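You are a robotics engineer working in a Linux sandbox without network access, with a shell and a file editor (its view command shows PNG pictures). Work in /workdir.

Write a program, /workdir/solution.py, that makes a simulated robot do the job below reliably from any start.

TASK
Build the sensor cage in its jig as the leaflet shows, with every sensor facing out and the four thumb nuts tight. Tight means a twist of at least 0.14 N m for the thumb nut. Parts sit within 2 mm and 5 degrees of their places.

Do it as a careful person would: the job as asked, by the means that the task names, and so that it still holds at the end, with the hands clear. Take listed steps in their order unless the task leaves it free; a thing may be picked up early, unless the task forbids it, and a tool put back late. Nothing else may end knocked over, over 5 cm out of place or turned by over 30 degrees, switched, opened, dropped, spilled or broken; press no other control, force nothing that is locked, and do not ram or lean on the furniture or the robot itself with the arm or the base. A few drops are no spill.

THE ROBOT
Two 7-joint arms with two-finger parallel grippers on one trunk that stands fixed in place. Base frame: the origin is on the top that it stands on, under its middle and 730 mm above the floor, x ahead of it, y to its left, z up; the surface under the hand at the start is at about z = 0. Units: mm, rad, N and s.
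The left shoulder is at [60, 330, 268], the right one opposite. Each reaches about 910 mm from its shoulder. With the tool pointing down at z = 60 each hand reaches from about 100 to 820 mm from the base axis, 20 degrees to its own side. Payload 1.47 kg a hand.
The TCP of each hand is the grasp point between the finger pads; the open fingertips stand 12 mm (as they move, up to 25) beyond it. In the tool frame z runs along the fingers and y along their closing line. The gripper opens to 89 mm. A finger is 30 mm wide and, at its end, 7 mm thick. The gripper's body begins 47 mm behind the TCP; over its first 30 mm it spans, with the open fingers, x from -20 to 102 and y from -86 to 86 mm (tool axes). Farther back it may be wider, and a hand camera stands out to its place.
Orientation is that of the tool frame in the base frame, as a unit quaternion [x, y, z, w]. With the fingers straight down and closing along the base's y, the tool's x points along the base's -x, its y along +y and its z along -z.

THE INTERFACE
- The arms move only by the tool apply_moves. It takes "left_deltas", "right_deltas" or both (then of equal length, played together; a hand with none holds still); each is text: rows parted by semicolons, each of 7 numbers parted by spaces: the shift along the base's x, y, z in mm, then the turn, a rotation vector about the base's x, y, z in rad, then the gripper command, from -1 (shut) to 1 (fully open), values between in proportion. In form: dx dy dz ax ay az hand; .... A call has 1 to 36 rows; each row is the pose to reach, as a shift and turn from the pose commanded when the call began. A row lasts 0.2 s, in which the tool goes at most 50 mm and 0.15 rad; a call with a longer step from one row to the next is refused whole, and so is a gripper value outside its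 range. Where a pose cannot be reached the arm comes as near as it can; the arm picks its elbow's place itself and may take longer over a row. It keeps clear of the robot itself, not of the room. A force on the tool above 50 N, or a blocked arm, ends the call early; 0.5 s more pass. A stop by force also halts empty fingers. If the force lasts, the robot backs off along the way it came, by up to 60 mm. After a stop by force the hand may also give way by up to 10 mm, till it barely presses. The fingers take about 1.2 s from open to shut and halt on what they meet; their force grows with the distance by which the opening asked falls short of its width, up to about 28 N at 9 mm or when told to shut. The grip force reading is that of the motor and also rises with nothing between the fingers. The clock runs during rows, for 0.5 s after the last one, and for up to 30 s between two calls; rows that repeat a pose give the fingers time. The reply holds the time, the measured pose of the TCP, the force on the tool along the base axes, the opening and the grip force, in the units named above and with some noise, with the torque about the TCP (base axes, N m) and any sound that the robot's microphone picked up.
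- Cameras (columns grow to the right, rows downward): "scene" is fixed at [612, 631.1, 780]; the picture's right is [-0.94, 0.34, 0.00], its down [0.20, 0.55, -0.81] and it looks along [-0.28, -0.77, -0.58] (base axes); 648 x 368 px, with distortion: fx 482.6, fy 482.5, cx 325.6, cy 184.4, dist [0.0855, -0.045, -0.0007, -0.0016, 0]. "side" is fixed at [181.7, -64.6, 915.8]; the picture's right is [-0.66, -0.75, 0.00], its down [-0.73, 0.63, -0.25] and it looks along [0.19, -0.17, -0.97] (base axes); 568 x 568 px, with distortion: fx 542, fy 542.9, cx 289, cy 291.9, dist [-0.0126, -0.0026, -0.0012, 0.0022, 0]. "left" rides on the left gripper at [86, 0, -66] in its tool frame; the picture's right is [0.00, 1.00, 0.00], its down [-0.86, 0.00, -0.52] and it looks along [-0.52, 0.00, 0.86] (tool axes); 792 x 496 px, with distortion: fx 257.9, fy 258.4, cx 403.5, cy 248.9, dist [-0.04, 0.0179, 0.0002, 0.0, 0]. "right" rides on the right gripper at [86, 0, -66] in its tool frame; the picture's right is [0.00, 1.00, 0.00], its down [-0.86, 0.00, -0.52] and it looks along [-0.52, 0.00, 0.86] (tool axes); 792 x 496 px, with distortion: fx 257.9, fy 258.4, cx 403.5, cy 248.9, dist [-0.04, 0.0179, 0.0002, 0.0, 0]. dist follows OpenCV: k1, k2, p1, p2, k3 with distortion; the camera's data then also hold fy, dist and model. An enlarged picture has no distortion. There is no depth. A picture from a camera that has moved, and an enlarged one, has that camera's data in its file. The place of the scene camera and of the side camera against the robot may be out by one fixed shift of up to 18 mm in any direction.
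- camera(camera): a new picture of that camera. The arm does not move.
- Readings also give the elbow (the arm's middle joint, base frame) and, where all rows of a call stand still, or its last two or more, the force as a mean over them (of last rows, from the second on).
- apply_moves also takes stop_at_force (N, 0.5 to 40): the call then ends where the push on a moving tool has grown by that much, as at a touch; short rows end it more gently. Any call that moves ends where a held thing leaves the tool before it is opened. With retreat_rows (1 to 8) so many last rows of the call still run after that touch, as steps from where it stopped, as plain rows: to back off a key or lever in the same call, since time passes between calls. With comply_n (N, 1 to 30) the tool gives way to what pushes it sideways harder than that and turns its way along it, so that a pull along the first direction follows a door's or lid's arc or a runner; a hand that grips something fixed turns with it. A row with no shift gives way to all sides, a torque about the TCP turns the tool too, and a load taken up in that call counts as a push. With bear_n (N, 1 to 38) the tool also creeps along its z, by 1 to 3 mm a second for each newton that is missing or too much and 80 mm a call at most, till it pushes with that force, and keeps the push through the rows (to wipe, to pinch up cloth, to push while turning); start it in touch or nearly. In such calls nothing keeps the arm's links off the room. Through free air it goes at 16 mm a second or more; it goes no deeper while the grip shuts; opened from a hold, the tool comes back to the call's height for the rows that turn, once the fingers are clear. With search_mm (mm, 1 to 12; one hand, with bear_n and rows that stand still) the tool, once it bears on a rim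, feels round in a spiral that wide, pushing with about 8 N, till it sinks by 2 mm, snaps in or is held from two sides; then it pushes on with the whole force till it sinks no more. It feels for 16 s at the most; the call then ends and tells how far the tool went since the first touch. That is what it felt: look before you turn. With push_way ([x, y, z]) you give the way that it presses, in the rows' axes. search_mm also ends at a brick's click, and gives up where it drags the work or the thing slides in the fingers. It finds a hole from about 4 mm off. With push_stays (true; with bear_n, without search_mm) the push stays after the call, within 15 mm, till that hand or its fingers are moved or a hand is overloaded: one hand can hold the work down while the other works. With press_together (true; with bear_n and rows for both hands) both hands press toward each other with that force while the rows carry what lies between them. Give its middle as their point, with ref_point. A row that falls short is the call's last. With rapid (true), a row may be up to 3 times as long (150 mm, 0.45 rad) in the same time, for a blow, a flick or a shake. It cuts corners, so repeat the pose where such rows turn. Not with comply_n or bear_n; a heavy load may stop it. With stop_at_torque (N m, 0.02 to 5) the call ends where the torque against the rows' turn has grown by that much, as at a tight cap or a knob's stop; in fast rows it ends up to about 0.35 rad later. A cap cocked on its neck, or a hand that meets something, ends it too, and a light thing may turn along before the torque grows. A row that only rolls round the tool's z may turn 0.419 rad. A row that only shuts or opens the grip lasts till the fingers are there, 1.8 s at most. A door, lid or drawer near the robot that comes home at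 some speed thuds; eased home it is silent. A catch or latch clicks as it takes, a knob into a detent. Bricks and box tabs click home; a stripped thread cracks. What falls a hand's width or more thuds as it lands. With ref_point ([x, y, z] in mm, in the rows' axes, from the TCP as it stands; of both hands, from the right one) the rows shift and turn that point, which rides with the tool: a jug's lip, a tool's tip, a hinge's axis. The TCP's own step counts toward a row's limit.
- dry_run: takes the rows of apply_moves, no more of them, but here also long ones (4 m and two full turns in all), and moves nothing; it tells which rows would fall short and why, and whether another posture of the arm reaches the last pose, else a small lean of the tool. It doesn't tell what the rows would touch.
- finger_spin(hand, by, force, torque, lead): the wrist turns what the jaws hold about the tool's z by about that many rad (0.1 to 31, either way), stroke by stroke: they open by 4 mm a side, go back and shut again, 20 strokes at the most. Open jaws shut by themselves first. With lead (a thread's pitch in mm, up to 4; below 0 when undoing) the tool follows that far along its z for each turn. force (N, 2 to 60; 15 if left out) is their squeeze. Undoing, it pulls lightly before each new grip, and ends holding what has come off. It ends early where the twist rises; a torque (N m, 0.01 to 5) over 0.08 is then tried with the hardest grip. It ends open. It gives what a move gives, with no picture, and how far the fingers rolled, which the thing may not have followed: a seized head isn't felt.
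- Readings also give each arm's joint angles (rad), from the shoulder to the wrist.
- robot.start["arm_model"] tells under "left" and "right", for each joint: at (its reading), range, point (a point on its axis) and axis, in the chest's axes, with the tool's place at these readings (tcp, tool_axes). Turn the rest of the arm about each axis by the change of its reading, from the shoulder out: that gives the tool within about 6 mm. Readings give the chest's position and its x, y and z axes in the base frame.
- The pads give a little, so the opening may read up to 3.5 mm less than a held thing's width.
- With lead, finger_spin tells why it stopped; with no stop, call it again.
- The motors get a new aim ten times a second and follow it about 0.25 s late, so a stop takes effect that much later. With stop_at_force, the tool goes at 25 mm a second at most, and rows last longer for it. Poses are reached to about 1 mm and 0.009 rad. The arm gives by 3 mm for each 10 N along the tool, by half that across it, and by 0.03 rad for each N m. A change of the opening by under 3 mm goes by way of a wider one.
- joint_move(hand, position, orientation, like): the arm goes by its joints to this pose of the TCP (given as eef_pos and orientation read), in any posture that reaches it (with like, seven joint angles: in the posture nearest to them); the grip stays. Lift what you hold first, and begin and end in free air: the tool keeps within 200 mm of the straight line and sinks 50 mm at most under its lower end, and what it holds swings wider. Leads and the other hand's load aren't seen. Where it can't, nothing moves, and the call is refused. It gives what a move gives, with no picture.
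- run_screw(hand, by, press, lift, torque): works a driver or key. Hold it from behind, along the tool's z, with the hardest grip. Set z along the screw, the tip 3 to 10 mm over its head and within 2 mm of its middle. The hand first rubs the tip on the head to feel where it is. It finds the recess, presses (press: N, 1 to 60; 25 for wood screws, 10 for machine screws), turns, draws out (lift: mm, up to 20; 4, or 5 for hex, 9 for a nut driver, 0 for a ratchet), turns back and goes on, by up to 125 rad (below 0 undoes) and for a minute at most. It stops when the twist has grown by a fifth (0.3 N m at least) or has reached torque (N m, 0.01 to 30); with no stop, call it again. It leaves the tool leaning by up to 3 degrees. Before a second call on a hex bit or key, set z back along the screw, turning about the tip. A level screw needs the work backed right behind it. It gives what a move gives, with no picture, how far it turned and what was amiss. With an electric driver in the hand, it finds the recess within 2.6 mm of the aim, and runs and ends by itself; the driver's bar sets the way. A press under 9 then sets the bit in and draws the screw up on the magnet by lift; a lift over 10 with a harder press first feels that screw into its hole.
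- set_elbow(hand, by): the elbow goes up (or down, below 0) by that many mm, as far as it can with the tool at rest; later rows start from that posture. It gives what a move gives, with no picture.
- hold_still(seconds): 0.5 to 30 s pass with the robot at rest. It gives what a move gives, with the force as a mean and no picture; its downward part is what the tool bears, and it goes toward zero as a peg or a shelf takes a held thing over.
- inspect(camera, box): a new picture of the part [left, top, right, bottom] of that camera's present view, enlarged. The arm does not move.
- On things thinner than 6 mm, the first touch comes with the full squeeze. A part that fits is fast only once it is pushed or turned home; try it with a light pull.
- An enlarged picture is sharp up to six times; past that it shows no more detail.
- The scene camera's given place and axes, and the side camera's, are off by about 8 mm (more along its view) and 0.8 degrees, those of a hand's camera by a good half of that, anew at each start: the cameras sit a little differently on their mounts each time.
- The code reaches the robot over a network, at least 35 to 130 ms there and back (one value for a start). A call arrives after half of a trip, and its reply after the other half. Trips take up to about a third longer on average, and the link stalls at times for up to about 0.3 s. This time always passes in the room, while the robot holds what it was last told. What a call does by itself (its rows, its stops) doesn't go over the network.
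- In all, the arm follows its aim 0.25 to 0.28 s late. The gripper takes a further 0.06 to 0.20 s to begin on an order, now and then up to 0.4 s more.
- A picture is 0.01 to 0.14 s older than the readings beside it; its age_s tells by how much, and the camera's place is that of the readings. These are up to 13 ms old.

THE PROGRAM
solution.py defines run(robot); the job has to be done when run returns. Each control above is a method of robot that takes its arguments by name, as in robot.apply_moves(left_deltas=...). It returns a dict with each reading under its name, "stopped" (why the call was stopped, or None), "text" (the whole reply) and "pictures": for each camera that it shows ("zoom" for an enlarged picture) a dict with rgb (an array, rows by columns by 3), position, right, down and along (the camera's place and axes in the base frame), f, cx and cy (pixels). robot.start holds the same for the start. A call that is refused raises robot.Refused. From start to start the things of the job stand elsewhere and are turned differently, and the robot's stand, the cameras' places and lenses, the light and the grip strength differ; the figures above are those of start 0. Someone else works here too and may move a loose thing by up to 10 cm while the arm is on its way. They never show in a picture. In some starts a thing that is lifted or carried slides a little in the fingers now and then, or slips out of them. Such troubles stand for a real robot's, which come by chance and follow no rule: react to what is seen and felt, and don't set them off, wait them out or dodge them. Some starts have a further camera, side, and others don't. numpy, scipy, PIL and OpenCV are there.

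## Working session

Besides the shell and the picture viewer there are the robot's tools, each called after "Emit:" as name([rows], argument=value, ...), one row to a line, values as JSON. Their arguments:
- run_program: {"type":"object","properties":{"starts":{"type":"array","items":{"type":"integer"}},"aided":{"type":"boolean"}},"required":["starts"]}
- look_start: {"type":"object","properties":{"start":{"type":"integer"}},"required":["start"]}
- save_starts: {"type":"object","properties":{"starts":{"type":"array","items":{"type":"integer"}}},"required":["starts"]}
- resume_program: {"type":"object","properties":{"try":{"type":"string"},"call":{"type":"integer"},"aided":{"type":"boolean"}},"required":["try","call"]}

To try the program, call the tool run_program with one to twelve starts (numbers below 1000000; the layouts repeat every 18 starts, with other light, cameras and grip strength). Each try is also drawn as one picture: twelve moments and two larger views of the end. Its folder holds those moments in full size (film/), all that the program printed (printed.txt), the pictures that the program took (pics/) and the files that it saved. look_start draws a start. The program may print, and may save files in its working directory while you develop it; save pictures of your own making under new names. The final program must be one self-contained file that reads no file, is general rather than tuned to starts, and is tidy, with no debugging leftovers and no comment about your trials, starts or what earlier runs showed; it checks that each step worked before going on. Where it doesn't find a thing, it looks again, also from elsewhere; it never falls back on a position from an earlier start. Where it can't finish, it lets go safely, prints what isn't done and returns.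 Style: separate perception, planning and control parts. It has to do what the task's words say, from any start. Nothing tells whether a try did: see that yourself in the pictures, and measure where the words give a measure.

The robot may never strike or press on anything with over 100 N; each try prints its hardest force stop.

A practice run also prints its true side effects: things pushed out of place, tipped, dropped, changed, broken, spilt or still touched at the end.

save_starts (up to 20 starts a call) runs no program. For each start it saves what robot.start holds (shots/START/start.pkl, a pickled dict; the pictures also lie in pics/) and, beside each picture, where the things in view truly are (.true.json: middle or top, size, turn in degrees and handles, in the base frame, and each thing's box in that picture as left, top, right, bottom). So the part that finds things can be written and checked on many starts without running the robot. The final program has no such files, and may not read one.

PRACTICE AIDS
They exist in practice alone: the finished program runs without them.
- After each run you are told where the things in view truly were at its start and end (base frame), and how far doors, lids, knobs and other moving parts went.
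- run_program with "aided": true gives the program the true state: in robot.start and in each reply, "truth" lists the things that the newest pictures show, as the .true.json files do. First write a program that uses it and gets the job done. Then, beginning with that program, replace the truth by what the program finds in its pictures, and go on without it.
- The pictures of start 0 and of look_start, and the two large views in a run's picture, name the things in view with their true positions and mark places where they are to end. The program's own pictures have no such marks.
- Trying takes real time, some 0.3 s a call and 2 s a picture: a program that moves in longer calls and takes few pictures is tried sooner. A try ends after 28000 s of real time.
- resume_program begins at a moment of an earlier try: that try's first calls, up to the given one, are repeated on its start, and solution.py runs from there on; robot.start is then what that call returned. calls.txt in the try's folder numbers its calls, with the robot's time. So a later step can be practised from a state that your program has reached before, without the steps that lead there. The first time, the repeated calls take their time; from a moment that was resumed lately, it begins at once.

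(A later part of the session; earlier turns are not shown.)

Emit:
run_program(starts=[157,175,144,145,146,147,148,150,152,154,155,156])

```text
start 157: the program ran to its end; ended at 5154 s after 1269 calls; force stops 0; side effects: none; picture: runs/022_start157/film.png
truly, at the start (base frame, mm): corner post middle [220.0, -169.0, 46.0], turned -71.0 degrees; sensor panel middle [332.0, -472.0, 41.0], turned -96.0 degrees; corner post middle [235.0, -214.0, 46.0], turned -71.0 degrees; sensor panel middle [368.0, -476.0, 41.0], turned -96.0 degrees; corner post middle [269.0, -152.0, 46.0], turned -71.0 degrees; sensor panel middle [404.0, -480.0, 41.0], turned -96.0 degrees; corner post middle [284.0, -198.0, 46.0], turned -71.0 degrees; sensor panel middle [440.0, -484.0, 41.0], turned -96.0 degrees; slip ring panel middle [6.0, -526.0, 17.0], turned -130.0 degrees; thumb nut middle [366.0, -350.0, 6.0], turned -20.0 degrees; thumb nut middle [31.0, -238.0, 6.0], turned -100.0 degrees; thumb nut middle [427.0, -224.0, 6.0], turned 168.0 degrees; thumb nut middle [362.0, -188.0, 6.0], turned -126.0 degrees; motor driver module middle [307.0, -12.0, 21.0], turned 0.0 degrees; gyro module middle [307.0, 42.0, 15.0], turned -90.0 degrees; purple blade fuse middle [241.0, -12.0, 19.0], turned -90.0 degrees
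truly, at the end (base frame, mm): corner post middle [280.0, -394.0, 48.0], turned -90.0 degrees; sensor panel middle [190.0, -349.0, 50.0], turned -91.0 degrees; corner post middle [280.0, -306.0, 48.0], turned -90.0 degrees; sensor panel middle [236.0, -396.0, 50.0], turned 0.0 degrees; corner post middle [192.0, -305.0, 48.0], turned -90.0 degrees; sensor panel middle [237.0, -303.0, 50.0], turned 180.0 degrees; corner post middle [192.0, -394.0, 48.0], turned -1.0 degrees; sensor panel middle [283.0, -350.0, 50.0], turned 90.0 degrees; slip ring panel middle [236.0, -350.0, 103.0], turned 0.0 degrees; thumb nut middle [280.0, -394.0, 94.0], turned -83.0 degrees; thumb nut middle [37.0, -239.0, 6.0], turned -120.0 degrees; thumb nut middle [280.0, -306.0, 94.0], turned 123.0 degrees; thumb nut middle [192.0, -394.0, 94.0], turned 139.0 degrees; cage base middle [236.0, -350.0, 52.0], turned -90.0 degrees; cage leaflet middle [593.0, -338.0, 133.0], turned -91.0 degrees; panel rack middle [387.0, -478.0, 10.0], turned -97.0 degrees
Putting the corner post back: it does not go in.
Trouble with a corner post: it is not where it was expected.
Trouble with a thumb nut: it does not come tight.
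Trouble with a thumb nut: it does not come tight.
Trouble with a thumb nut: it is no longer there.
Trouble with a thumb nut: it does not come tight.
Trouble with a thumb nut: it does not come tight.
Trouble with a thumb nut: it does not come tight.
Trouble with a thumb nut: it does not come tight.
Trouble with a thumb nut: it is stuck.
Trouble with a thumb nut: it is stuck.
Trouble with a thumb nut: the fingers met something.
Trouble with a thumb nut: it is stuck.
Trouble with a thumb nut: the fingers met something.
Trouble with a thumb nut: it is stuck.
Trouble with a thumb nut: the fingers met something.
Trouble with a thumb nut: it is not where it was expected.
Not finished: a thumb nut could not be fitted. Still to be fitted: 0 x corner post, 0 x sensor panel, 0 x slip ring panel, 1 x thumb nut.
real 7333 s; cpu 1263 troubles 20

start 175: the program ran to its end; ended at 1894 s after 677 calls; force stops 0; side effects: none; picture: runs/022_start175/film.png
truly, at the start (base frame, mm): corner post middle [220.0, -169.0, 46.0], turned -71.0 degrees; sensor panel middle [332.0, -472.0, 41.0], turned -96.0 degrees; corner post middle [235.0, -214.0, 46.0], turned -71.0 degrees; sensor panel middle [368.0, -476.0, 41.0], turned -96.0 degrees; corner post middle [269.0, -152.0, 46.0], turned -71.0 degrees; sensor panel middle [404.0, -480.0, 41.0], turned -96.0 degrees; corner post middle [284.0, -198.0, 46.0], turned -71.0 degrees; sensor panel middle [440.0, -484.0, 41.0], turned -96.0 degrees; slip ring panel middle [6.0, -526.0, 17.0], turned -130.0 degrees; thumb nut middle [366.0, -350.0, 6.0], turned -20.0 degrees; thumb nut middle [31.0, -238.0, 6.0], turned -100.0 degrees; thumb nut middle [427.0, -224.0, 6.0], turned 168.0 degrees; thumb nut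 middle [362.0, -188.0, 6.0], turned -126.0 degrees; insulating tape middle [536.0, -70.0, 10.0], turned 165.0 degrees; glue stick middle [636.0, -70.0, 49.0], turned -70.0 degrees; motor driver module middle [307.0, -12.0, 21.0], turned 0.0 degrees
truly, at the end (base frame, mm): corner post middle [280.0, -394.0, 48.0], turned -90.0 degrees; sensor panel middle [189.0, -349.0, 50.0], turned -90.0 degrees; corner post middle [280.0, -306.0, 48.0], turned -90.0 degrees; sensor panel middle [236.0, -396.0, 50.0], turned -1.0 degrees; corner post middle [192.0, -305.0, 48.0], turned -90.0 degrees; sensor panel middle [237.0, -303.0, 50.0], turned 180.0 degrees; corner post middle [191.0, -394.0, 48.0], turned -90.0 degrees; sensor panel middle [282.0, -350.0, 50.0], turned 90.0 degrees; slip ring panel middle [236.0, -350.0, 103.0], turned 0.0 degrees; thumb nut middle [280.0, -394.0, 94.0], turned -83.0 degrees; thumb nut middle [30.0, -238.0, 6.0], turned -105.0 degrees; thumb nut middle [280.0, -306.0, 94.0], turned 143.0 degrees; thumb nut middle [362.0, -188.0, 6.0], turned -126.0 degrees; cage base middle [236.0, -350.0, 52.0], turned -90.0 degrees; cage leaflet middle [593.0, -338.0, 133.0], turned -91.0 degrees; panel rack middle [383.0, -477.0, 10.0], turned -97.0 degrees
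Trouble with a thumb nut: it is not where it was expected.
Trouble with a thumb nut: it is stuck.
Trouble with a thumb nut: it is stuck.
Trouble with a thumb nut: the fingers met something.
Trouble with a thumb nut: the fingers met something.
Trouble with a thumb nut: the fingers met something.
Trouble with a thumb nut: the arm was stopped (right hand): the arm was blocked; the commanded pose is now the measured one.
Trouble with a thumb nut: the hand could not look round.
Trouble with a thumb nut: the fingers met something.
Not finished: a thumb nut could not be fitted. Still to be fitted: 0 x corner post, 0 x sensor panel, 0 x slip ring panel, 2 x thumb nut.
real 3498 s; cpu 628 troubles 16

start 144: the program ran to its end; ended at 2176 s after 701 calls; force stops 0; side effects: none; picture: runs/022_start144/film.png
truly, at the start (base frame, mm): corner post middle [353.0, -25.0, 46.0], turned -93.0 degrees; sensor panel middle [432.0, -389.0, 41.0], turned -103.0 degrees; corner post middle [350.0, -72.0, 46.0], turned -93.0 degrees; sensor panel middle [468.0, -397.0, 41.0], turned -103.0 degrees; corner post middle [405.0, -27.0, 46.0], turned -93.0 degrees; sensor panel middle [503.0, -405.0, 41.0], turned -103.0 degrees; corner post middle [402.0, -75.0, 46.0], turned -93.0 degrees; sensor panel middle [538.0, -413.0, 41.0], turned -103.0 degrees; slip ring panel middle [168.0, -457.0, 17.0], turned 148.0 degrees; thumb nut middle [303.0, -63.0, 15.0], turned -73.0 degrees; thumb nut middle [482.0, -214.0, 6.0], turned -40.0 degrees; thumb nut middle [309.0, -406.0, 6.0], turned -105.0 degrees; thumb nut middle [240.0, -229.0, 6.0], turned 71.0 degrees; peg board middle [330.0, -47.0, 12.0], turned -93.0 degrees; motor driver module middle [407.0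, 88.0, 21.0], turned 0.0 degrees; purple blade fuse middle [341.0, 88.0, 19.0], turned -90.0 degrees
truly, at the end (base frame, mm): corner post middle [292.0, -206.0, 48.0], turned 0.0 degrees; sensor panel middle [336.0, -297.0, 50.0], turned 0.0 degrees; corner post middle [380.0, -207.0, 48.0], turned 0.0 degrees; sensor panel middle [289.0, -249.0, 50.0], turned -90.0 degrees; corner post middle [380.0, -294.0, 48.0], turned -90.0 degrees; sensor panel middle [336.0, -204.0, 50.0], turned 179.0 degrees; corner post middle [292.0, -294.0, 48.0], turned -90.0 degrees; sensor panel middle [382.0, -251.0, 50.0], turned 90.0 degrees; slip ring panel middle [337.0, -250.0, 103.0], turned 180.0 degrees; thumb nut middle [292.0, -294.0, 94.0], turned -158.0 degrees; thumb nut middle [380.0, -206.0, 94.0], turned -50.0 degrees; thumb nut middle [380.0, -294.0, 94.0], turned -98.0 degrees; thumb nut middle [292.0, -206.0, 94.0], turned 35.0 degrees; cage base middle [336.0, -250.0, 52.0], turned -90.0 degrees; peg board middle [329.0, -49.0, 12.0], turned -93.0 degrees; panel rack middle [485.0, -401.0, 10.0], turned -104.0 degrees
Putting the corner post back: the hand did not get through.
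Trouble with a corner post: it is not where it was expected.
Trouble with a slip ring panel: it is no longer there.
The cage is built and its four thumb nuts are tight.
real 3817 s; cpu 386 troubles 3

start 145: the program ran to its end; ended at 2108 s after 668 calls; force stops 0; side effects: none; picture: runs/022_start145/film.png
truly, at the start (base frame, mm): corner post middle [446.0, 41.0, 46.0], turned -100.0 degrees; sensor panel middle [268.0, -352.0, 41.0], turned -102.0 degrees; corner post middle [438.0, -6.0, 46.0], turned -100.0 degrees; sensor panel middle [303.0, -359.0, 41.0], turned -102.0 degrees; corner post middle [498.0, 32.0, 46.0], turned -100.0 degrees; sensor panel middle [338.0, -367.0, 41.0], turned -102.0 degrees; corner post middle [489.0, -15.0, 46.0], turned -100.0 degrees; sensor panel middle [373.0, -374.0, 41.0], turned -102.0 degrees; slip ring panel middle [160.0, -117.0, 17.0], turned -127.0 degrees; thumb nut middle [491.0, -134.0, 6.0], turned -54.0 degrees; thumb nut middle [401.0, -244.0, 6.0], turned 123.0 degrees; thumb nut middle [107.0, -6.0, 6.0], turned -5.0 degrees; thumb nut middle [196.0, 3.0, 6.0], turned -80.0 degrees; motor driver module middle [407.0, 188.0, 21.0], turned 0.0 degrees; peg board middle [421.0, 21.0, 12.0], turned -100.0 degrees; purple blade fuse middle [341.0, 188.0, 19.0], turned -90.0 degrees
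truly, at the end (base frame, mm): corner post middle [380.0, -107.0, 48.0], turned -91.0 degrees; sensor panel middle [336.0, -197.0, 50.0], turned 0.0 degrees; corner post middle [380.0, -194.0, 48.0], turned -91.0 degrees; sensor panel middle [337.0, -104.0, 50.0], turned 179.0 degrees; corner post middle [292.0, -194.0, 48.0], turned -90.0 degrees; sensor panel middle [382.0, -150.0, 50.0], turned 90.0 degrees; corner post middle [292.0, -106.0, 48.0], turned -90.0 degrees; sensor panel middle [290.0, -150.0, 50.0], turned -91.0 degrees; slip ring panel middle [336.0, -150.0, 103.0], turned 180.0 degrees; thumb nut middle [380.0, -106.0, 94.0], turned -63.0 degrees; thumb nut middle [380.0, -194.0, 94.0], turned 89.0 degrees; thumb nut middle [292.0, -106.0, 94.0], turned -57.0 degrees; thumb nut middle [292.0, -194.0, 94.0], turned -159.0 degrees; cage base middle [336.0, -150.0, 52.0], turned -90.0 degrees; voltage regulator middle [341.0, 242.0, 20.0], turned 0.0 degrees; gyro module middle [407.0, 242.0, 15.0], turned -90.0 degrees
Trouble with a thumb nut: it is not where it was expected.
The cage is built and its four thumb nuts are tight.
real 3601 s; cpu 290 troubles 1

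start 146: the program ran to its end; ended at 2270 s after 756 calls; force stops 0; side effects: none; picture: runs/022_start146/film.png
truly, at the start (base frame, mm): corner post middle [386.0, 80.0, 46.0], turned -92.0 degrees; sensor panel middle [286.0, -360.0, 41.0], turned -105.0 degrees; corner post middle [384.0, 32.0, 46.0], turned -92.0 degrees; sensor panel middle [321.0, -369.0, 41.0], turned -105.0 degrees; corner post middle [438.0, 77.0, 46.0], turned -92.0 degrees; sensor panel middle [356.0, -378.0, 41.0], turned -105.0 degrees; corner post middle [436.0, 29.0, 46.0], turned -92.0 degrees; sensor panel middle [390.0, -388.0, 41.0], turned -105.0 degrees; slip ring panel middle [185.0, -357.0, 17.0], turned 173.0 degrees; thumb nut middle [266.0, 23.0, 14.0], turned -105.0 degrees; thumb nut middle [468.0, -102.0, 6.0], turned 115.0 degrees; thumb nut middle [445.0, -29.0, 6.0], turned -85.0 degrees; thumb nut middle [475.0, -277.0, 6.0], turned -133.0 degrees; tape measure middle [516.0, -435.0, 33.0], turned -170.0 degrees; panel rack middle [341.0, -375.0, 10.0], turned -105.0 degrees; peg board middle [363.0, 56.0, 12.0], turned -92.0 degrees
truly, at the end (base frame, mm): corner post middle [292.0, -194.0, 48.0], turned -90.0 degrees; sensor panel middle [336.0, -197.0, 50.0], turned 0.0 degrees; corner post middle [292.0, -106.0, 48.0], turned -90.0 degrees; sensor panel middle [336.0, -103.0, 50.0], turned -180.0 degrees; corner post middle [380.0, -194.0, 48.0], turned -90.0 degrees; sensor panel middle [382.0, -150.0, 50.0], turned 90.0 degrees; corner post middle [380.0, -106.0, 48.0], turned -91.0 degrees; sensor panel middle [290.0, -150.0, 50.0], turned -90.0 degrees; slip ring panel middle [335.0, -149.0, 103.0], turned -90.0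 degrees; thumb nut middle [292.0, -194.0, 94.0], turned 177.0 degrees; thumb nut middle [380.0, -106.0, 94.0], turned 80.0 degrees; thumb nut middle [292.0, -106.0, 94.0], turned -103.0 degrees; thumb nut middle [380.0, -194.0, 94.0], turned -124.0 degrees; cage base middle [336.0, -150.0, 52.0], turned -90.0 degrees; voltage regulator middle [341.0, 242.0, 20.0], turned 0.0 degrees; gyro module middle [407.0, 242.0, 15.0], turned -90.0 degrees
Putting the slip ring panel back: it does not go in.
Trouble with a thumb nut: it is not where it was expected.
The cage is built and its four thumb nuts are tight.
real 3674 s; cpu 304 troubles 2

start 147: the program ran to its end; ended at 2111 s after 661 calls; force stops 0; side effects: none; picture: runs/022_start147/film.png
truly, at the start (base frame, mm): corner post middle [358.0, 49.0, 46.0], turned -90.0 degrees; sensor panel middle [305.0, -405.0, 41.0], turned -64.0 degrees; corner post middle [358.0, 1.0, 46.0], turned -90.0 degrees; sensor panel middle [337.0, -389.0, 41.0], turned -64.0 degrees; corner post middle [410.0, 49.0, 46.0], turned -90.0 degrees; sensor panel middle [369.0, -373.0, 41.0], turned -64.0 degrees; corner post middle [410.0, 1.0, 46.0], turned -90.0 degrees; sensor panel middle [402.0, -358.0, 41.0], turned -64.0 degrees; slip ring panel middle [478.0, -172.0, 17.0], turned -158.0 degrees; thumb nut middle [181.0, -30.0, 6.0], turned -53.0 degrees; thumb nut middle [217.0, -150.0, 6.0], turned -177.0 degrees; thumb nut middle [258.0, 1.0, 14.0], turned 171.0 degrees; thumb nut middle [476.0, 51.0, 6.0], turned -92.0 degrees; tape measure middle [516.0, -435.0, 33.0], turned -170.0 degrees; peg board middle [336.0, 25.0, 12.0], turned -90.0 degrees; motor driver module middle [407.0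, 188.0, 21.0], turned 0.0 degrees
truly, at the end (base frame, mm): corner post middle [380.0, -106.0, 48.0], turned -90.0 degrees; sensor panel middle [336.0, -197.0, 50.0], turned 0.0 degrees; corner post middle [292.0, -106.0, 48.0], turned -91.0 degrees; sensor panel middle [336.0, -104.0, 50.0], turned -180.0 degrees; corner post middle [292.0, -195.0, 48.0], turned -90.0 degrees; sensor panel middle [289.0, -150.0, 50.0], turned -90.0 degrees; corner post middle [380.0, -194.0, 48.0], turned -90.0 degrees; sensor panel middle [382.0, -151.0, 50.0], turned 90.0 degrees; slip ring panel middle [336.0, -150.0, 103.0], turned -180.0 degrees; thumb nut middle [380.0, -194.0, 94.0], turned -115.0 degrees; thumb nut middle [292.0, -194.0, 94.0], turned 153.0 degrees; thumb nut middle [292.0, -106.0, 94.0], turned 106.0 degrees; thumb nut middle [380.0, -106.0, 94.0], turned -125.0 degrees; cage base middle [336.0, -150.0, 52.0], turned -90.0 degrees; voltage regulator middle [341.0, 242.0, 20.0], turned 0.0 degrees; gyro module middle [407.0, 242.0, 15.0], turned -90.0 degrees
Trouble with a thumb nut: it is not where it was expected.
The cage is built and its four thumb nuts are tight.
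real 3524 s; cpu 305 troubles 1

start 148: the program ran to its end; ended at 2021 s after 659 calls; force stops 0; side effects: none; picture: runs/022_start148/film.png
truly, at the start (base frame, mm): corner post middle [307.0, 33.0, 46.0], turned -85.0 degrees; sensor panel middle [413.0, -292.0, 41.0], turned -110.0 degrees; corner post middle [311.0, -14.0, 46.0], turned -85.0 degrees; sensor panel middle [447.0, -304.0, 41.0], turned -110.0 degrees; corner post middle [359.0, 38.0, 46.0], turned -85.0 degrees; sensor panel middle [481.0, -317.0, 41.0], turned -110.0 degrees; corner post middle [363.0, -10.0, 46.0], turned -85.0 degrees; sensor panel middle [515.0, -329.0, 41.0], turned -110.0 degrees; slip ring panel middle [246.0, -350.0, 17.0], turned -96.0 degrees; thumb nut middle [231.0, -138.0, 6.0], turned -45.0 degrees; thumb nut middle [304.0, -252.0, 6.0], turned -82.0 degrees; thumb nut middle [206.0, 92.0, 6.0], turned -110.0 degrees; thumb nut middle [150.0, -265.0, 6.0], turned -156.0 degrees; motor driver module middle [407.0, 188.0, 21.0], turned 0.0 degrees; peg board middle [287.0, 8.0, 12.0], turned -85.0 degrees; cage leaflet middle [684.0, -149.0, 133.0], turned -86.0 degrees
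truly, at the end (base frame, mm): corner post middle [292.0, -106.0, 48.0], turned -90.0 degrees; sensor panel middle [336.0, -197.0, 50.0], turned 0.0 degrees; corner post middle [380.0, -194.0, 48.0], turned -90.0 degrees; sensor panel middle [290.0, -149.0, 50.0], turned -90.0 degrees; corner post middle [380.0, -106.0, 48.0], turned -90.0 degrees; sensor panel middle [337.0, -103.0, 50.0], turned 180.0 degrees; corner post middle [292.0, -194.0, 48.0], turned -89.0 degrees; sensor panel middle [383.0, -150.0, 50.0], turned 90.0 degrees; slip ring panel middle [336.0, -150.0, 103.0], turned -90.0 degrees; thumb nut middle [292.0, -106.0, 94.0], turned -81.0 degrees; thumb nut middle [380.0, -194.0, 94.0], turned -95.0 degrees; thumb nut middle [380.0, -106.0, 94.0], turned -176.0 degrees; thumb nut middle [292.0, -194.0, 94.0], turned 121.0 degrees; cage base middle [336.0, -150.0, 52.0], turned -90.0 degrees; voltage regulator middle [341.0, 242.0, 20.0], turned 0.0 degrees; gyro module middle [407.0, 242.0, 15.0], turned -90.0 degrees
The cage is built and its four thumb nuts are tight.
real 3464 s; cpu 228 troubles 0

start 150: the program ran to its end; ended at 2076 s after 663 calls; force stops 0; side effects: none; picture: runs/022_start150/film.png
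truly, at the start (base frame, mm): corner post middle [388.0, 59.0, 46.0], turned -105.0 degrees; sensor panel middle [321.0, -312.0, 41.0], turned -92.0 degrees; corner post middle [375.0, 13.0, 46.0], turned -105.0 degrees; sensor panel middle [357.0, -313.0, 41.0], turned -92.0 degrees; corner post middle [438.0, 46.0, 46.0], turned -105.0 degrees; sensor panel middle [393.0, -315.0, 41.0], turned -92.0 degrees; corner post middle [426.0, -1.0, 46.0], turned -105.0 degrees; sensor panel middle [429.0, -316.0, 41.0], turned -92.0 degrees; slip ring panel middle [196.0, -377.0, 17.0], turned -86.0 degrees; thumb nut middle [437.0, -121.0, 6.0], turned 3.0 degrees; thumb nut middle [503.0, -219.0, 6.0], turned 32.0 degrees; thumb nut middle [496.0, -166.0, 6.0], turned -37.0 degrees; thumb nut middle [353.0, 85.0, 14.0], turned -136.0 degrees; motor driver module middle [407.0, 188.0, 21.0], turned 0.0 degrees; purple blade fuse middle [341.0, 188.0, 19.0], turned -90.0 degrees; peg board middle [361.0, 42.0, 12.0], turned -105.0 degrees
truly, at the end (base frame, mm): corner post middle [292.0, -106.0, 48.0], turned -90.0 degrees; sensor panel middle [336.0, -197.0, 50.0], turned 0.0 degrees; corner post middle [292.0, -194.0, 48.0], turned -180.0 degrees; sensor panel middle [336.0, -104.0, 50.0], turned -180.0 degrees; corner post middle [380.0, -106.0, 48.0], turned -90.0 degrees; sensor panel middle [289.0, -150.0, 50.0], turned -90.0 degrees; corner post middle [380.0, -194.0, 48.0], turned -90.0 degrees; sensor panel middle [382.0, -150.0, 50.0], turned 90.0 degrees; slip ring panel middle [336.0, -150.0, 103.0], turned -90.0 degrees; thumb nut middle [292.0, -106.0, 94.0], turned 6.0 degrees; thumb nut middle [380.0, -194.0, 94.0], turned 0.0 degrees; thumb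 nut middle [380.0, -106.0, 94.0], turned -56.0 degrees; thumb nut middle [292.0, -194.0, 94.0], turned 142.0 degrees; cage base middle [336.0, -150.0, 52.0], turned -90.0 degrees; voltage regulator middle [341.0, 242.0, 20.0], turned 0.0 degrees; gyro module middle [407.0, 242.0, 15.0], turned -90.0 degrees
Trouble with a thumb nut: it is not where it was expected.
The cage is built and its four thumb nuts are tight.
real 3554 s; cpu 279 troubles 1

start 152: the program ran to its end; ended at 2144 s after 661 calls; force stops 0; side effects: none; picture: runs/022_start152/film.png
truly, at the start (base frame, mm): corner post middle [420.0, -146.0, 46.0], turned -97.0 degrees; sensor panel middle [327.0, -563.0, 41.0], turned -83.0 degrees; corner post middle [414.0, -194.0, 46.0], turned -97.0 degrees; sensor panel middle [363.0, -558.0, 41.0], turned -83.0 degrees; corner post middle [471.0, -152.0, 46.0], turned -97.0 degrees; sensor panel middle [398.0, -554.0, 41.0], turned -83.0 degrees; corner post middle [466.0, -200.0, 46.0], turned -97.0 degrees; sensor panel middle [434.0, -549.0, 41.0], turned -83.0 degrees; slip ring panel middle [167.0, -468.0, 17.0], turned -167.0 degrees; thumb nut middle [474.0, -303.0, 6.0], turned 66.0 degrees; thumb nut middle [214.0, -350.0, 6.0], turned -106.0 degrees; thumb nut middle [227.0, -208.0, 6.0], turned 157.0 degrees; thumb nut middle [472.0, -258.0, 6.0], turned -152.0 degrees; motor driver module middle [407.0, -12.0, 21.0], turned 0.0 degrees; gyro module middle [407.0, 42.0, 15.0], turned -90.0 degrees; purple blade fuse middle [341.0, -12.0, 19.0], turned -90.0 degrees
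truly, at the end (base frame, mm): corner post middle [292.0, -306.0, 48.0], turned -90.0 degrees; sensor panel middle [336.0, -397.0, 50.0], turned 0.0 degrees; corner post middle [292.0, -394.0, 48.0], turned -90.0 degrees; sensor panel middle [289.0, -350.0, 50.0], turned -90.0 degrees; corner post middle [380.0, -394.0, 48.0], turned -89.0 degrees; sensor panel middle [336.0, -304.0, 50.0], turned 180.0 degrees; corner post middle [380.0, -306.0, 48.0], turned -90.0 degrees; sensor panel middle [382.0, -351.0, 50.0], turned 90.0 degrees; slip ring panel middle [336.0, -351.0, 103.0], turned -90.0 degrees; thumb nut middle [380.0, -306.0, 94.0], turned 31.0 degrees; thumb nut middle [292.0, -394.0, 94.0], turned -90.0 degrees; thumb nut middle [292.0, -306.0, 94.0], turned 78.0 degrees; thumb nut middle [380.0, -394.0, 94.0], turned 175.0 degrees; cage base middle [336.0, -350.0, 52.0], turned -90.0 degrees; red blade fuse middle [368.0, 378.0, 19.0], turned 0.0 degrees; round buzzer middle [314.0, 378.0, 19.0], turned -90.0 degrees
Trouble with a thumb nut: it is no longer there.
The cage is built and its four thumb nuts are tight.
real 3603 s; cpu 296 troubles 1

start 154: the program ran to its end; ended at 2025 s after 631 calls; force stops 0; side effects: none; picture: runs/022_start154/film.png
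truly, at the start (base frame, mm): corner post middle [462.0, -183.0, 46.0], turned -90.0 degrees; sensor panel middle [413.0, -530.0, 41.0], turned -94.0 degrees; corner post middle [461.0, -231.0, 46.0], turned -90.0 degrees; sensor panel middle [449.0, -532.0, 41.0], turned -94.0 degrees; corner post middle [514.0, -183.0, 46.0], turned -90.0 degrees; sensor panel middle [485.0, -534.0, 41.0], turned -94.0 degrees; corner post middle [513.0, -231.0, 46.0], turned -90.0 degrees; sensor panel middle [521.0, -537.0, 41.0], turned -94.0 degrees; slip ring panel middle [145.0, -462.0, 17.0], turned -130.0 degrees; thumb nut middle [288.0, -487.0, 6.0], turned -178.0 degrees; thumb nut middle [520.0, -56.0, 6.0], turned 80.0 degrees; thumb nut middle [189.0, -314.0, 6.0], turned 100.0 degrees; thumb nut middle [252.0, -398.0, 6.0], turned 24.0 degrees; motor driver module middle [407.0, -12.0, 21.0], turned 0.0 degrees; gyro module middle [407.0, 42.0, 15.0], turned -90.0 degrees; purple blade fuse middle [341.0, -12.0, 19.0], turned -90.0 degrees
truly, at the end (base frame, mm): corner post middle [380.0, -394.0, 48.0], turned -91.0 degrees; sensor panel middle [335.0, -397.0, 50.0], turned 0.0 degrees; corner post middle [292.0, -306.0, 48.0], turned -90.0 degrees; sensor panel middle [289.0, -349.0, 50.0], turned -90.0 degrees; corner post middle [380.0, -306.0, 48.0], turned -90.0 degrees; sensor panel middle [336.0, -303.0, 50.0], turned 180.0 degrees; corner post middle [291.0, -394.0, 48.0], turned -90.0 degrees; sensor panel middle [382.0, -351.0, 50.0], turned 90.0 degrees; slip ring panel middle [336.0, -350.0, 103.0], turned -90.0 degrees; thumb nut middle [292.0, -394.0, 94.0], turned 167.0 degrees; thumb nut middle [380.0, -306.0, 94.0], turned 18.0 degrees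; thumb nut middle [292.0, -306.0, 94.0], turned 46.0 degrees; thumb nut middle [380.0, -394.0, 94.0], turned 58.0 degrees; cage base middle [336.0, -350.0, 52.0], turned -90.0 degrees; red blade fuse middle [368.0, 378.0, 19.0], turned 0.0 degrees; radio controller middle [423.0, 405.0, 17.0], turned -90.0 degrees
The cage is built and its four thumb nuts are tight.
real 3452 s; cpu 227 troubles 0

start 155: the program ran to its end; ended at 1426 s after 523 calls; force stops 1, the hardest at 50 N; side effects: none; picture: runs/022_start155/film.png
truly, at the start (base frame, mm): corner post middle [204.0, -104.0, 46.0], turned -67.0 degrees; sensor panel middle [282.0, -509.0, 41.0], turned -86.0 degrees; corner post middle [222.0, -149.0, 46.0], turned -67.0 degrees; sensor panel middle [318.0, -506.0, 41.0], turned -86.0 degrees; corner post middle [252.0, -84.0, 46.0], turned -67.0 degrees; sensor panel middle [354.0, -504.0, 41.0], turned -86.0 degrees; corner post middle [270.0, -129.0, 46.0], turned -67.0 degrees; sensor panel middle [390.0, -502.0, 41.0], turned -86.0 degrees; slip ring panel middle [99.0, -449.0, 17.0], turned 178.0 degrees; thumb nut middle [349.0, -144.0, 6.0], turned 98.0 degrees; thumb nut middle [388.0, -57.0, 6.0], turned -18.0 degrees; thumb nut middle [398.0, -263.0, 6.0], turned -64.0 degrees; thumb nut middle [363.0, -416.0, 6.0], turned 121.0 degrees; motor driver module middle [357.0, 38.0, 21.0], turned 0.0 degrees; insulating tape middle [586.0, -20.0, 10.0], turned 165.0 degrees; gyro module middle [357.0, 92.0, 15.0], turned -90.0 degrees
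truly, at the end (base frame, mm): corner post middle [330.0, -345.0, 48.0], turned -89.0 degrees; sensor panel middle [435.0, -387.0, 3.0], turned -135.0 degrees; corner post middle [330.0, -257.0, 48.0], turned -91.0 degrees; sensor panel middle [287.0, -254.0, 50.0], turned -180.0 degrees; corner post middle [242.0, -256.0, 48.0], turned -90.0 degrees; sensor panel middle [286.0, -347.0, 50.0], turned 180.0 degrees; corner post middle [242.0, -344.0, 48.0], turned -91.0 degrees; sensor panel middle [332.0, -301.0, 50.0], turned 90.0 degrees; slip ring panel middle [99.0, -449.0, 17.0], turned 178.0 degrees; thumb nut middle [349.0, -144.0, 6.0], turned 98.0 degrees; thumb nut middle [388.0, -57.0, 6.0], turned -18.0 degrees; thumb nut middle [396.0, -262.0, 6.0], turned -64.0 degrees; thumb nut middle [363.0, -416.0, 6.0], turned 121.0 degrees; panel rack middle [276.0, -297.0, 105.0], turned -91.0 degrees; cage base middle [286.0, -300.0, 52.0], turned -90.0 degrees; cage leaflet middle [602.0, -293.0, 133.0], turned -87.0 degrees
A sensor panel slipped out of the fingers.
Putting the sensor panel back: the hand did not get through.
Trouble with a sensor panel: it is not where it was expected.
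Putting the sensor panel back: the hand did not get through.
Putting the sensor panel back: the hand did not get through.
Trouble with a sensor panel: the arm found no way there.
Trouble with a sensor panel: the fingers met something.
Trouble with a sensor panel: the fingers did not shut on it.
Trouble with a sensor panel: the fingers did not shut on it.
Trouble with a sensor panel: the fingers did not shut on it.
Trouble with a sensor panel: the fingers did not shut on it.
Not finished: a sensor panel could not be fitted. Still to be fitted: 0 x corner post, 1 x sensor panel, 1 x slip ring panel, 4 x thumb nut.
real 3831 s; cpu 1652 troubles 12

start 156: the program ran to its end; ended at 2098 s after 664 calls; force stops 0; side effects: none; picture: runs/022_start156/film.png
truly, at the start (base frame, mm): corner post middle [272.0, -108.0, 46.0], turned -94.0 degrees; sensor panel middle [264.0, -545.0, 41.0], turned -88.0 degrees; corner post middle [270.0, -156.0, 46.0], turned -94.0 degrees; sensor panel middle [300.0, -544.0, 41.0], turned -88.0 degrees; corner post middle [324.0, -111.0, 46.0], turned -94.0 degrees; sensor panel middle [336.0, -543.0, 41.0], turned -88.0 degrees; corner post middle [321.0, -159.0, 46.0], turned -94.0 degrees; sensor panel middle [372.0, -541.0, 41.0], turned -88.0 degrees; slip ring panel middle [109.0, -465.0, 17.0], turned 148.0 degrees; thumb nut middle [433.0, -126.0, 6.0], turned -81.0 degrees; thumb nut middle [182.0, -40.0, 6.0], turned -151.0 degrees; thumb nut middle [403.0, -337.0, 6.0], turned -2.0 degrees; thumb nut middle [135.0, -219.0, 6.0], turned 86.0 degrees; tape measure middle [466.0, -585.0, 33.0], turned -170.0 degrees; panel rack middle [321.0, -543.0, 10.0], turned -88.0 degrees; insulating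 tape middle [566.0, -580.0, 10.0], turned 110.0 degrees
truly, at the end (base frame, mm): corner post middle [330.0, -345.0, 48.0], turned -90.0 degrees; sensor panel middle [286.0, -347.0, 50.0], turned 0.0 degrees; corner post middle [242.0, -344.0, 48.0], turned -90.0 degrees; sensor panel middle [239.0, -300.0, 50.0], turned -90.0 degrees; corner post middle [330.0, -256.0, 48.0], turned -89.0 degrees; sensor panel middle [332.0, -300.0, 50.0], turned 90.0 degrees; corner post middle [242.0, -256.0, 48.0], turned 0.0 degrees; sensor panel middle [286.0, -254.0, 50.0], turned 180.0 degrees; slip ring panel middle [286.0, -300.0, 103.0], turned 180.0 degrees; thumb nut middle [330.0, -256.0, 94.0], turned -116.0 degrees; thumb nut middle [242.0, -344.0, 94.0], turned 109.0 degrees; thumb nut middle [330.0, -344.0, 94.0], turned -34.0 degrees; thumb nut middle [242.0, -256.0, 94.0], turned 27.0 degrees; cage base middle [286.0, -300.0, 52.0], turned -90.0 degrees; red blade fuse middle [318.0, 428.0, 19.0], turned 0.0 degrees; radio controller middle [373.0, 455.0, 17.0], turned -90.0 degrees
A sensor panel slipped out of the fingers.
The cage is built and its four thumb nuts are tight.
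real 3733 s; cpu 386 troubles 1
```

```bash
cd /workdir/dev; W=210 ./tr 022_start155 3 3 | head -90
```

```text
=== STEP sensor panel fitted [3]
 LOCATE 26 sensor panel [175, 179] [355.96 -504.2 40.84] yaw 93.6 z [-0.01 -0. 1.] moved [0.23 0.81 -0.16] [0.09 -0.52 -0.44] sup 0.63
 PLAN 3.75 1.43 [355.96 -504.2 83.26] yaw 93.6 up [-0. -0.] w 2.0 [0. 0. 61.5] [-0.64 -0.35 0.11 2.58 0.05 0.91 -2.2] 1s
 TROUBLE pick>rise it slipped out of the fingers
 HUNTED sensor panel [356.7 -504.5 206.2] [(([319., -507., 42.]), ([-0., 0., 1.])), (([423., -500., 11.]), ([0.9, 0. , -0.4])), (([283., -508., 37.]), ([-0., -0., 1.]))] 314s
=== STEP sensor panel fitted [3]
 LOCATE 28 sensor panel [203, 206] [318.72 -506.5 41.29] yaw 93.3 z [-0.03 -0. 1.] moved [0.11 0.09 -0.54] [1.34 0.85 -0.12] sup 0.76
--
 LOCATE 38 sensor panel [262, 265] [281.32 -508.38 38.93] yaw 93.5 z [-0.07 -0.02 1.] moved [-2.01 0.03 2.35] [1.22 -1.31 0.34] sup 0.57
 PLAN 6.95 1.57 [278.33 -509.03 81.24] yaw 93.4 up [-4.08 -0.25] w 2.0 [0. 0. 61.5] [-0.86 -0.66 0.13 2.81 0.16 0.95 -2.48] 1s
 DELIVER 5.39 seat 1 [241.78 -300.13 15.5] z [0. 0. 1.] tool [241.78 -298.85 93.22] yaw 89.8 up [0. 1.] [0. -1.14 0.15 2.88 0.12 1.4 -1.52] off [0. -0. -0.] [-0. -0. -0.]
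 TROUBLE deliver>insert>enter the hand did not get through
=== STEP sensor panel fitted [3, 0, 2]
 LOCATE 43 sensor panel [289, 292] [267.79 -503.26 37.18] yaw 92.0 z [-0.27 -0.04 0.96] moved [-13.53 5.13 -1.75] [1.38 -11.74 -1.77] sup 0.16
 TROUBLE examine it is not where it was expected
 HUNTED sensor panel [281.32 -508.38 38.93] [(([249., -506., 5.]), ([1. , 0.1, 0.]))] 200s
=== STEP sensor panel fitted [3, 0, 2]
 LOCATE 44 sensor panel [308, 311] [249.25 -505.74 6.02] yaw 93.1 z [1. 0.05 -0.01] moved [0.73 -0.12 0.57] [0.81 1.99 -0.29] sup 0.68
--
 HOLD 46 moved [0.63 -0.01 0.47] [-0.15 2.65 0.07] sup 0.90 far 2.4 USED
 DELIVER 10.98 seat 1 [241.78 -300.13 15.5] z [0. 0. 1.] tool [255.72 -300.12 111.91] yaw -180.0 up [54.08 -0.02] [-0.84 0.4 0.95 2.18 -0.05 1.94 -2.83] off [0. 0. 48.99] [0. 0. -0.]
 HOLD 47 moved [-1.21 -0.03 -0.66] [-0.02 -0.84 0.04] sup 0.72 far 1.8 USED
 TROUBLE deliver>insert>enter the hand did not get through
=== STEP sensor panel fitted [3, 0, 2]
 LOCATE 49 sensor panel [339, 341] [248.91 -506.89 6.16] yaw -87.1 z [1. 0.05 0.03] moved [-0.34 -1.15 0.14] [-0.45 -2.27 -0.19] sup 0.54
 PLAN 21.74 15.16 [270.43 -505.7 26.22] yaw -177.3 up [41.04 2.28] w 78.6 [0. 0. 56.] [0.87 0.39 -1.32 2.17 -0.06 1.56 2.54] 107s
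 DELIVER 6.62 seat 1 [241.78 -300.13 15.5] z [0. 0. 1.] tool [256.98 -300.17 118.16] yaw -0.2 up [38.48 -0.12] [0.23 -0.22 -0.15 2.43 0.04 1.66 0.09] off [-0. 0. 45.] [-0. 0. -0.]
 TROUBLE deliver>insert>enter the hand did not get through
-- joint_move REFUSED travel it found no way there; nothing moved [270.43 -505.7 169.1] [0.87 0.39 -1.32 2.17 -0.06 1.56 2.54]
 TROUBLE travel the arm found no way there
 HUNTED sensor panel [249.25 -505.74 6.02] [(([413., -273., 10.]), ([0.4, -0.9, -0.2]))] 181s
=== STEP sensor panel fitted [3, 0, 2]
 LOCATE 53 sensor panel [382, 384] [412.18 -273.36 10.83] yaw 27.4 z [0.43 -0.87 -0.22] moved [-0.68 -0.29 0.41] [0.98 1.34 0.79] sup 0.66
 PLAN 55.27 7.22 [403.78 -254.65 26.34] yaw -62.6 up [3.83 1.99] w 78.6 [0. 0. 56.] [0.02 -0.25 0.2 2.47 0.04 0.99 1.28] 69s
 TROUBLE pick>approach the fingers met something
 HUNTED sensor panel [412.86 -273.08 10.42] [(([412., -273., 10.]), ([0.4, -0.9, -0.3]))] 241s
=== STEP sensor panel fitted [3, 0, 2]
 LOCATE 55 sensor panel [406, 408] [412.25 -273.77 11.01] yaw 27.4 z [0.43 -0.87 -0.23] moved [0.34 -0.47 0.55] [-2.29 0.32 0.58] sup 0.67
--
=== STEP sensor panel fitted [3, 0, 2]
 LOCATE 59 sensor panel [427, 429] [419.53 -376.23 2.1] yaw -134.4 z [-0.71 0.7 -0.] moved [-0.24 0.03 1.1] [-0.56 0.56 0.59] sup 0.51
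 PLAN 53.82 6.5 [419.53 -376.23 19.03] yaw 45.6 up [-0. 0.] w 70.0 [0. 0. 35.] [-0.2 -0.28 0.07 2.52 0.03 0.9 -0.94] 81s
 TROUBLE pick the fingers did not shut on it
 HUNTED sensor panel [419.78 -376.26 1.] [(([427., -378., 0.]), ([0.7, -0.7, -0.]))] 353s
=== STEP sensor panel fitted [3, 0, 2]
 LOCATE 61 sensor panel [454, 456] [427.11 -377.72 0.77] yaw 44.3 z [0.7 -0.72 0.01] moved [-0.07 0.07 0.59] [-0.77 0.18 -0.12] sup 0.73
 PLAN 55.09 6.75 [412.61 -362.53 15.62] yaw -45.7 up [0.66 0.64] w 78.6 [0. 0. 56.] [-0.25 -0.3 0.17 2.53 0.05 0.92 0.67] 126s
 TROUBLE pick the fingers did not shut on it
 HUNTED sensor panel [427.18 -377.79 0.18] [(([428., -378., 0.]), ([0.7, -0.7, 0.]))] 158s
=== STEP sensor panel fitted [3, 0, 2]
 LOCATE 63 sensor panel [481, 484] [427.96 -377.46 1.09] yaw 45.5 z [0.71 -0.7 0.] moved [0.29 0.28 0.73] [-0.19 0.27 -0.12] sup 0.71
 PLAN 55.21 6.69 [443.04 -392.07 15.98] yaw 135.5 up [0.45 0.46] w 78.6 [0. 0. 56.] [-0.05 -0.19 -0.11 2.43 -0.04 0.91 -2.49] 77s
 TROUBLE pick the fingers did not shut on it
 HUNTED sensor panel [427.67 -377.74 0.36] [(([427., -380., 0.]), ([0.7, -0.7, -0.]))] 147s
=== STEP sensor panel fitted [3, 0, 2]
 LOCATE 65 sensor panel [509, 511] [426.89 -380.02 1.99] yaw 44.7 z [0.7 -0.71 0.01] moved [-0.42 0.04 1.57] [-1.24 0.18 -0.07] sup 0.56
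 PLAN 59.06 10.37 [420.82 -385.84 22.43] yaw -135.4 up [11.8 12.15] w 70.0 [0. 0. 35.] [-0.08 -0.09 0.08 2.3 -0.23 1.15 2.48] 85s
 TROUBLE pick the fingers did not shut on it
 TROUBLE a sensor panel could not be fitted
```

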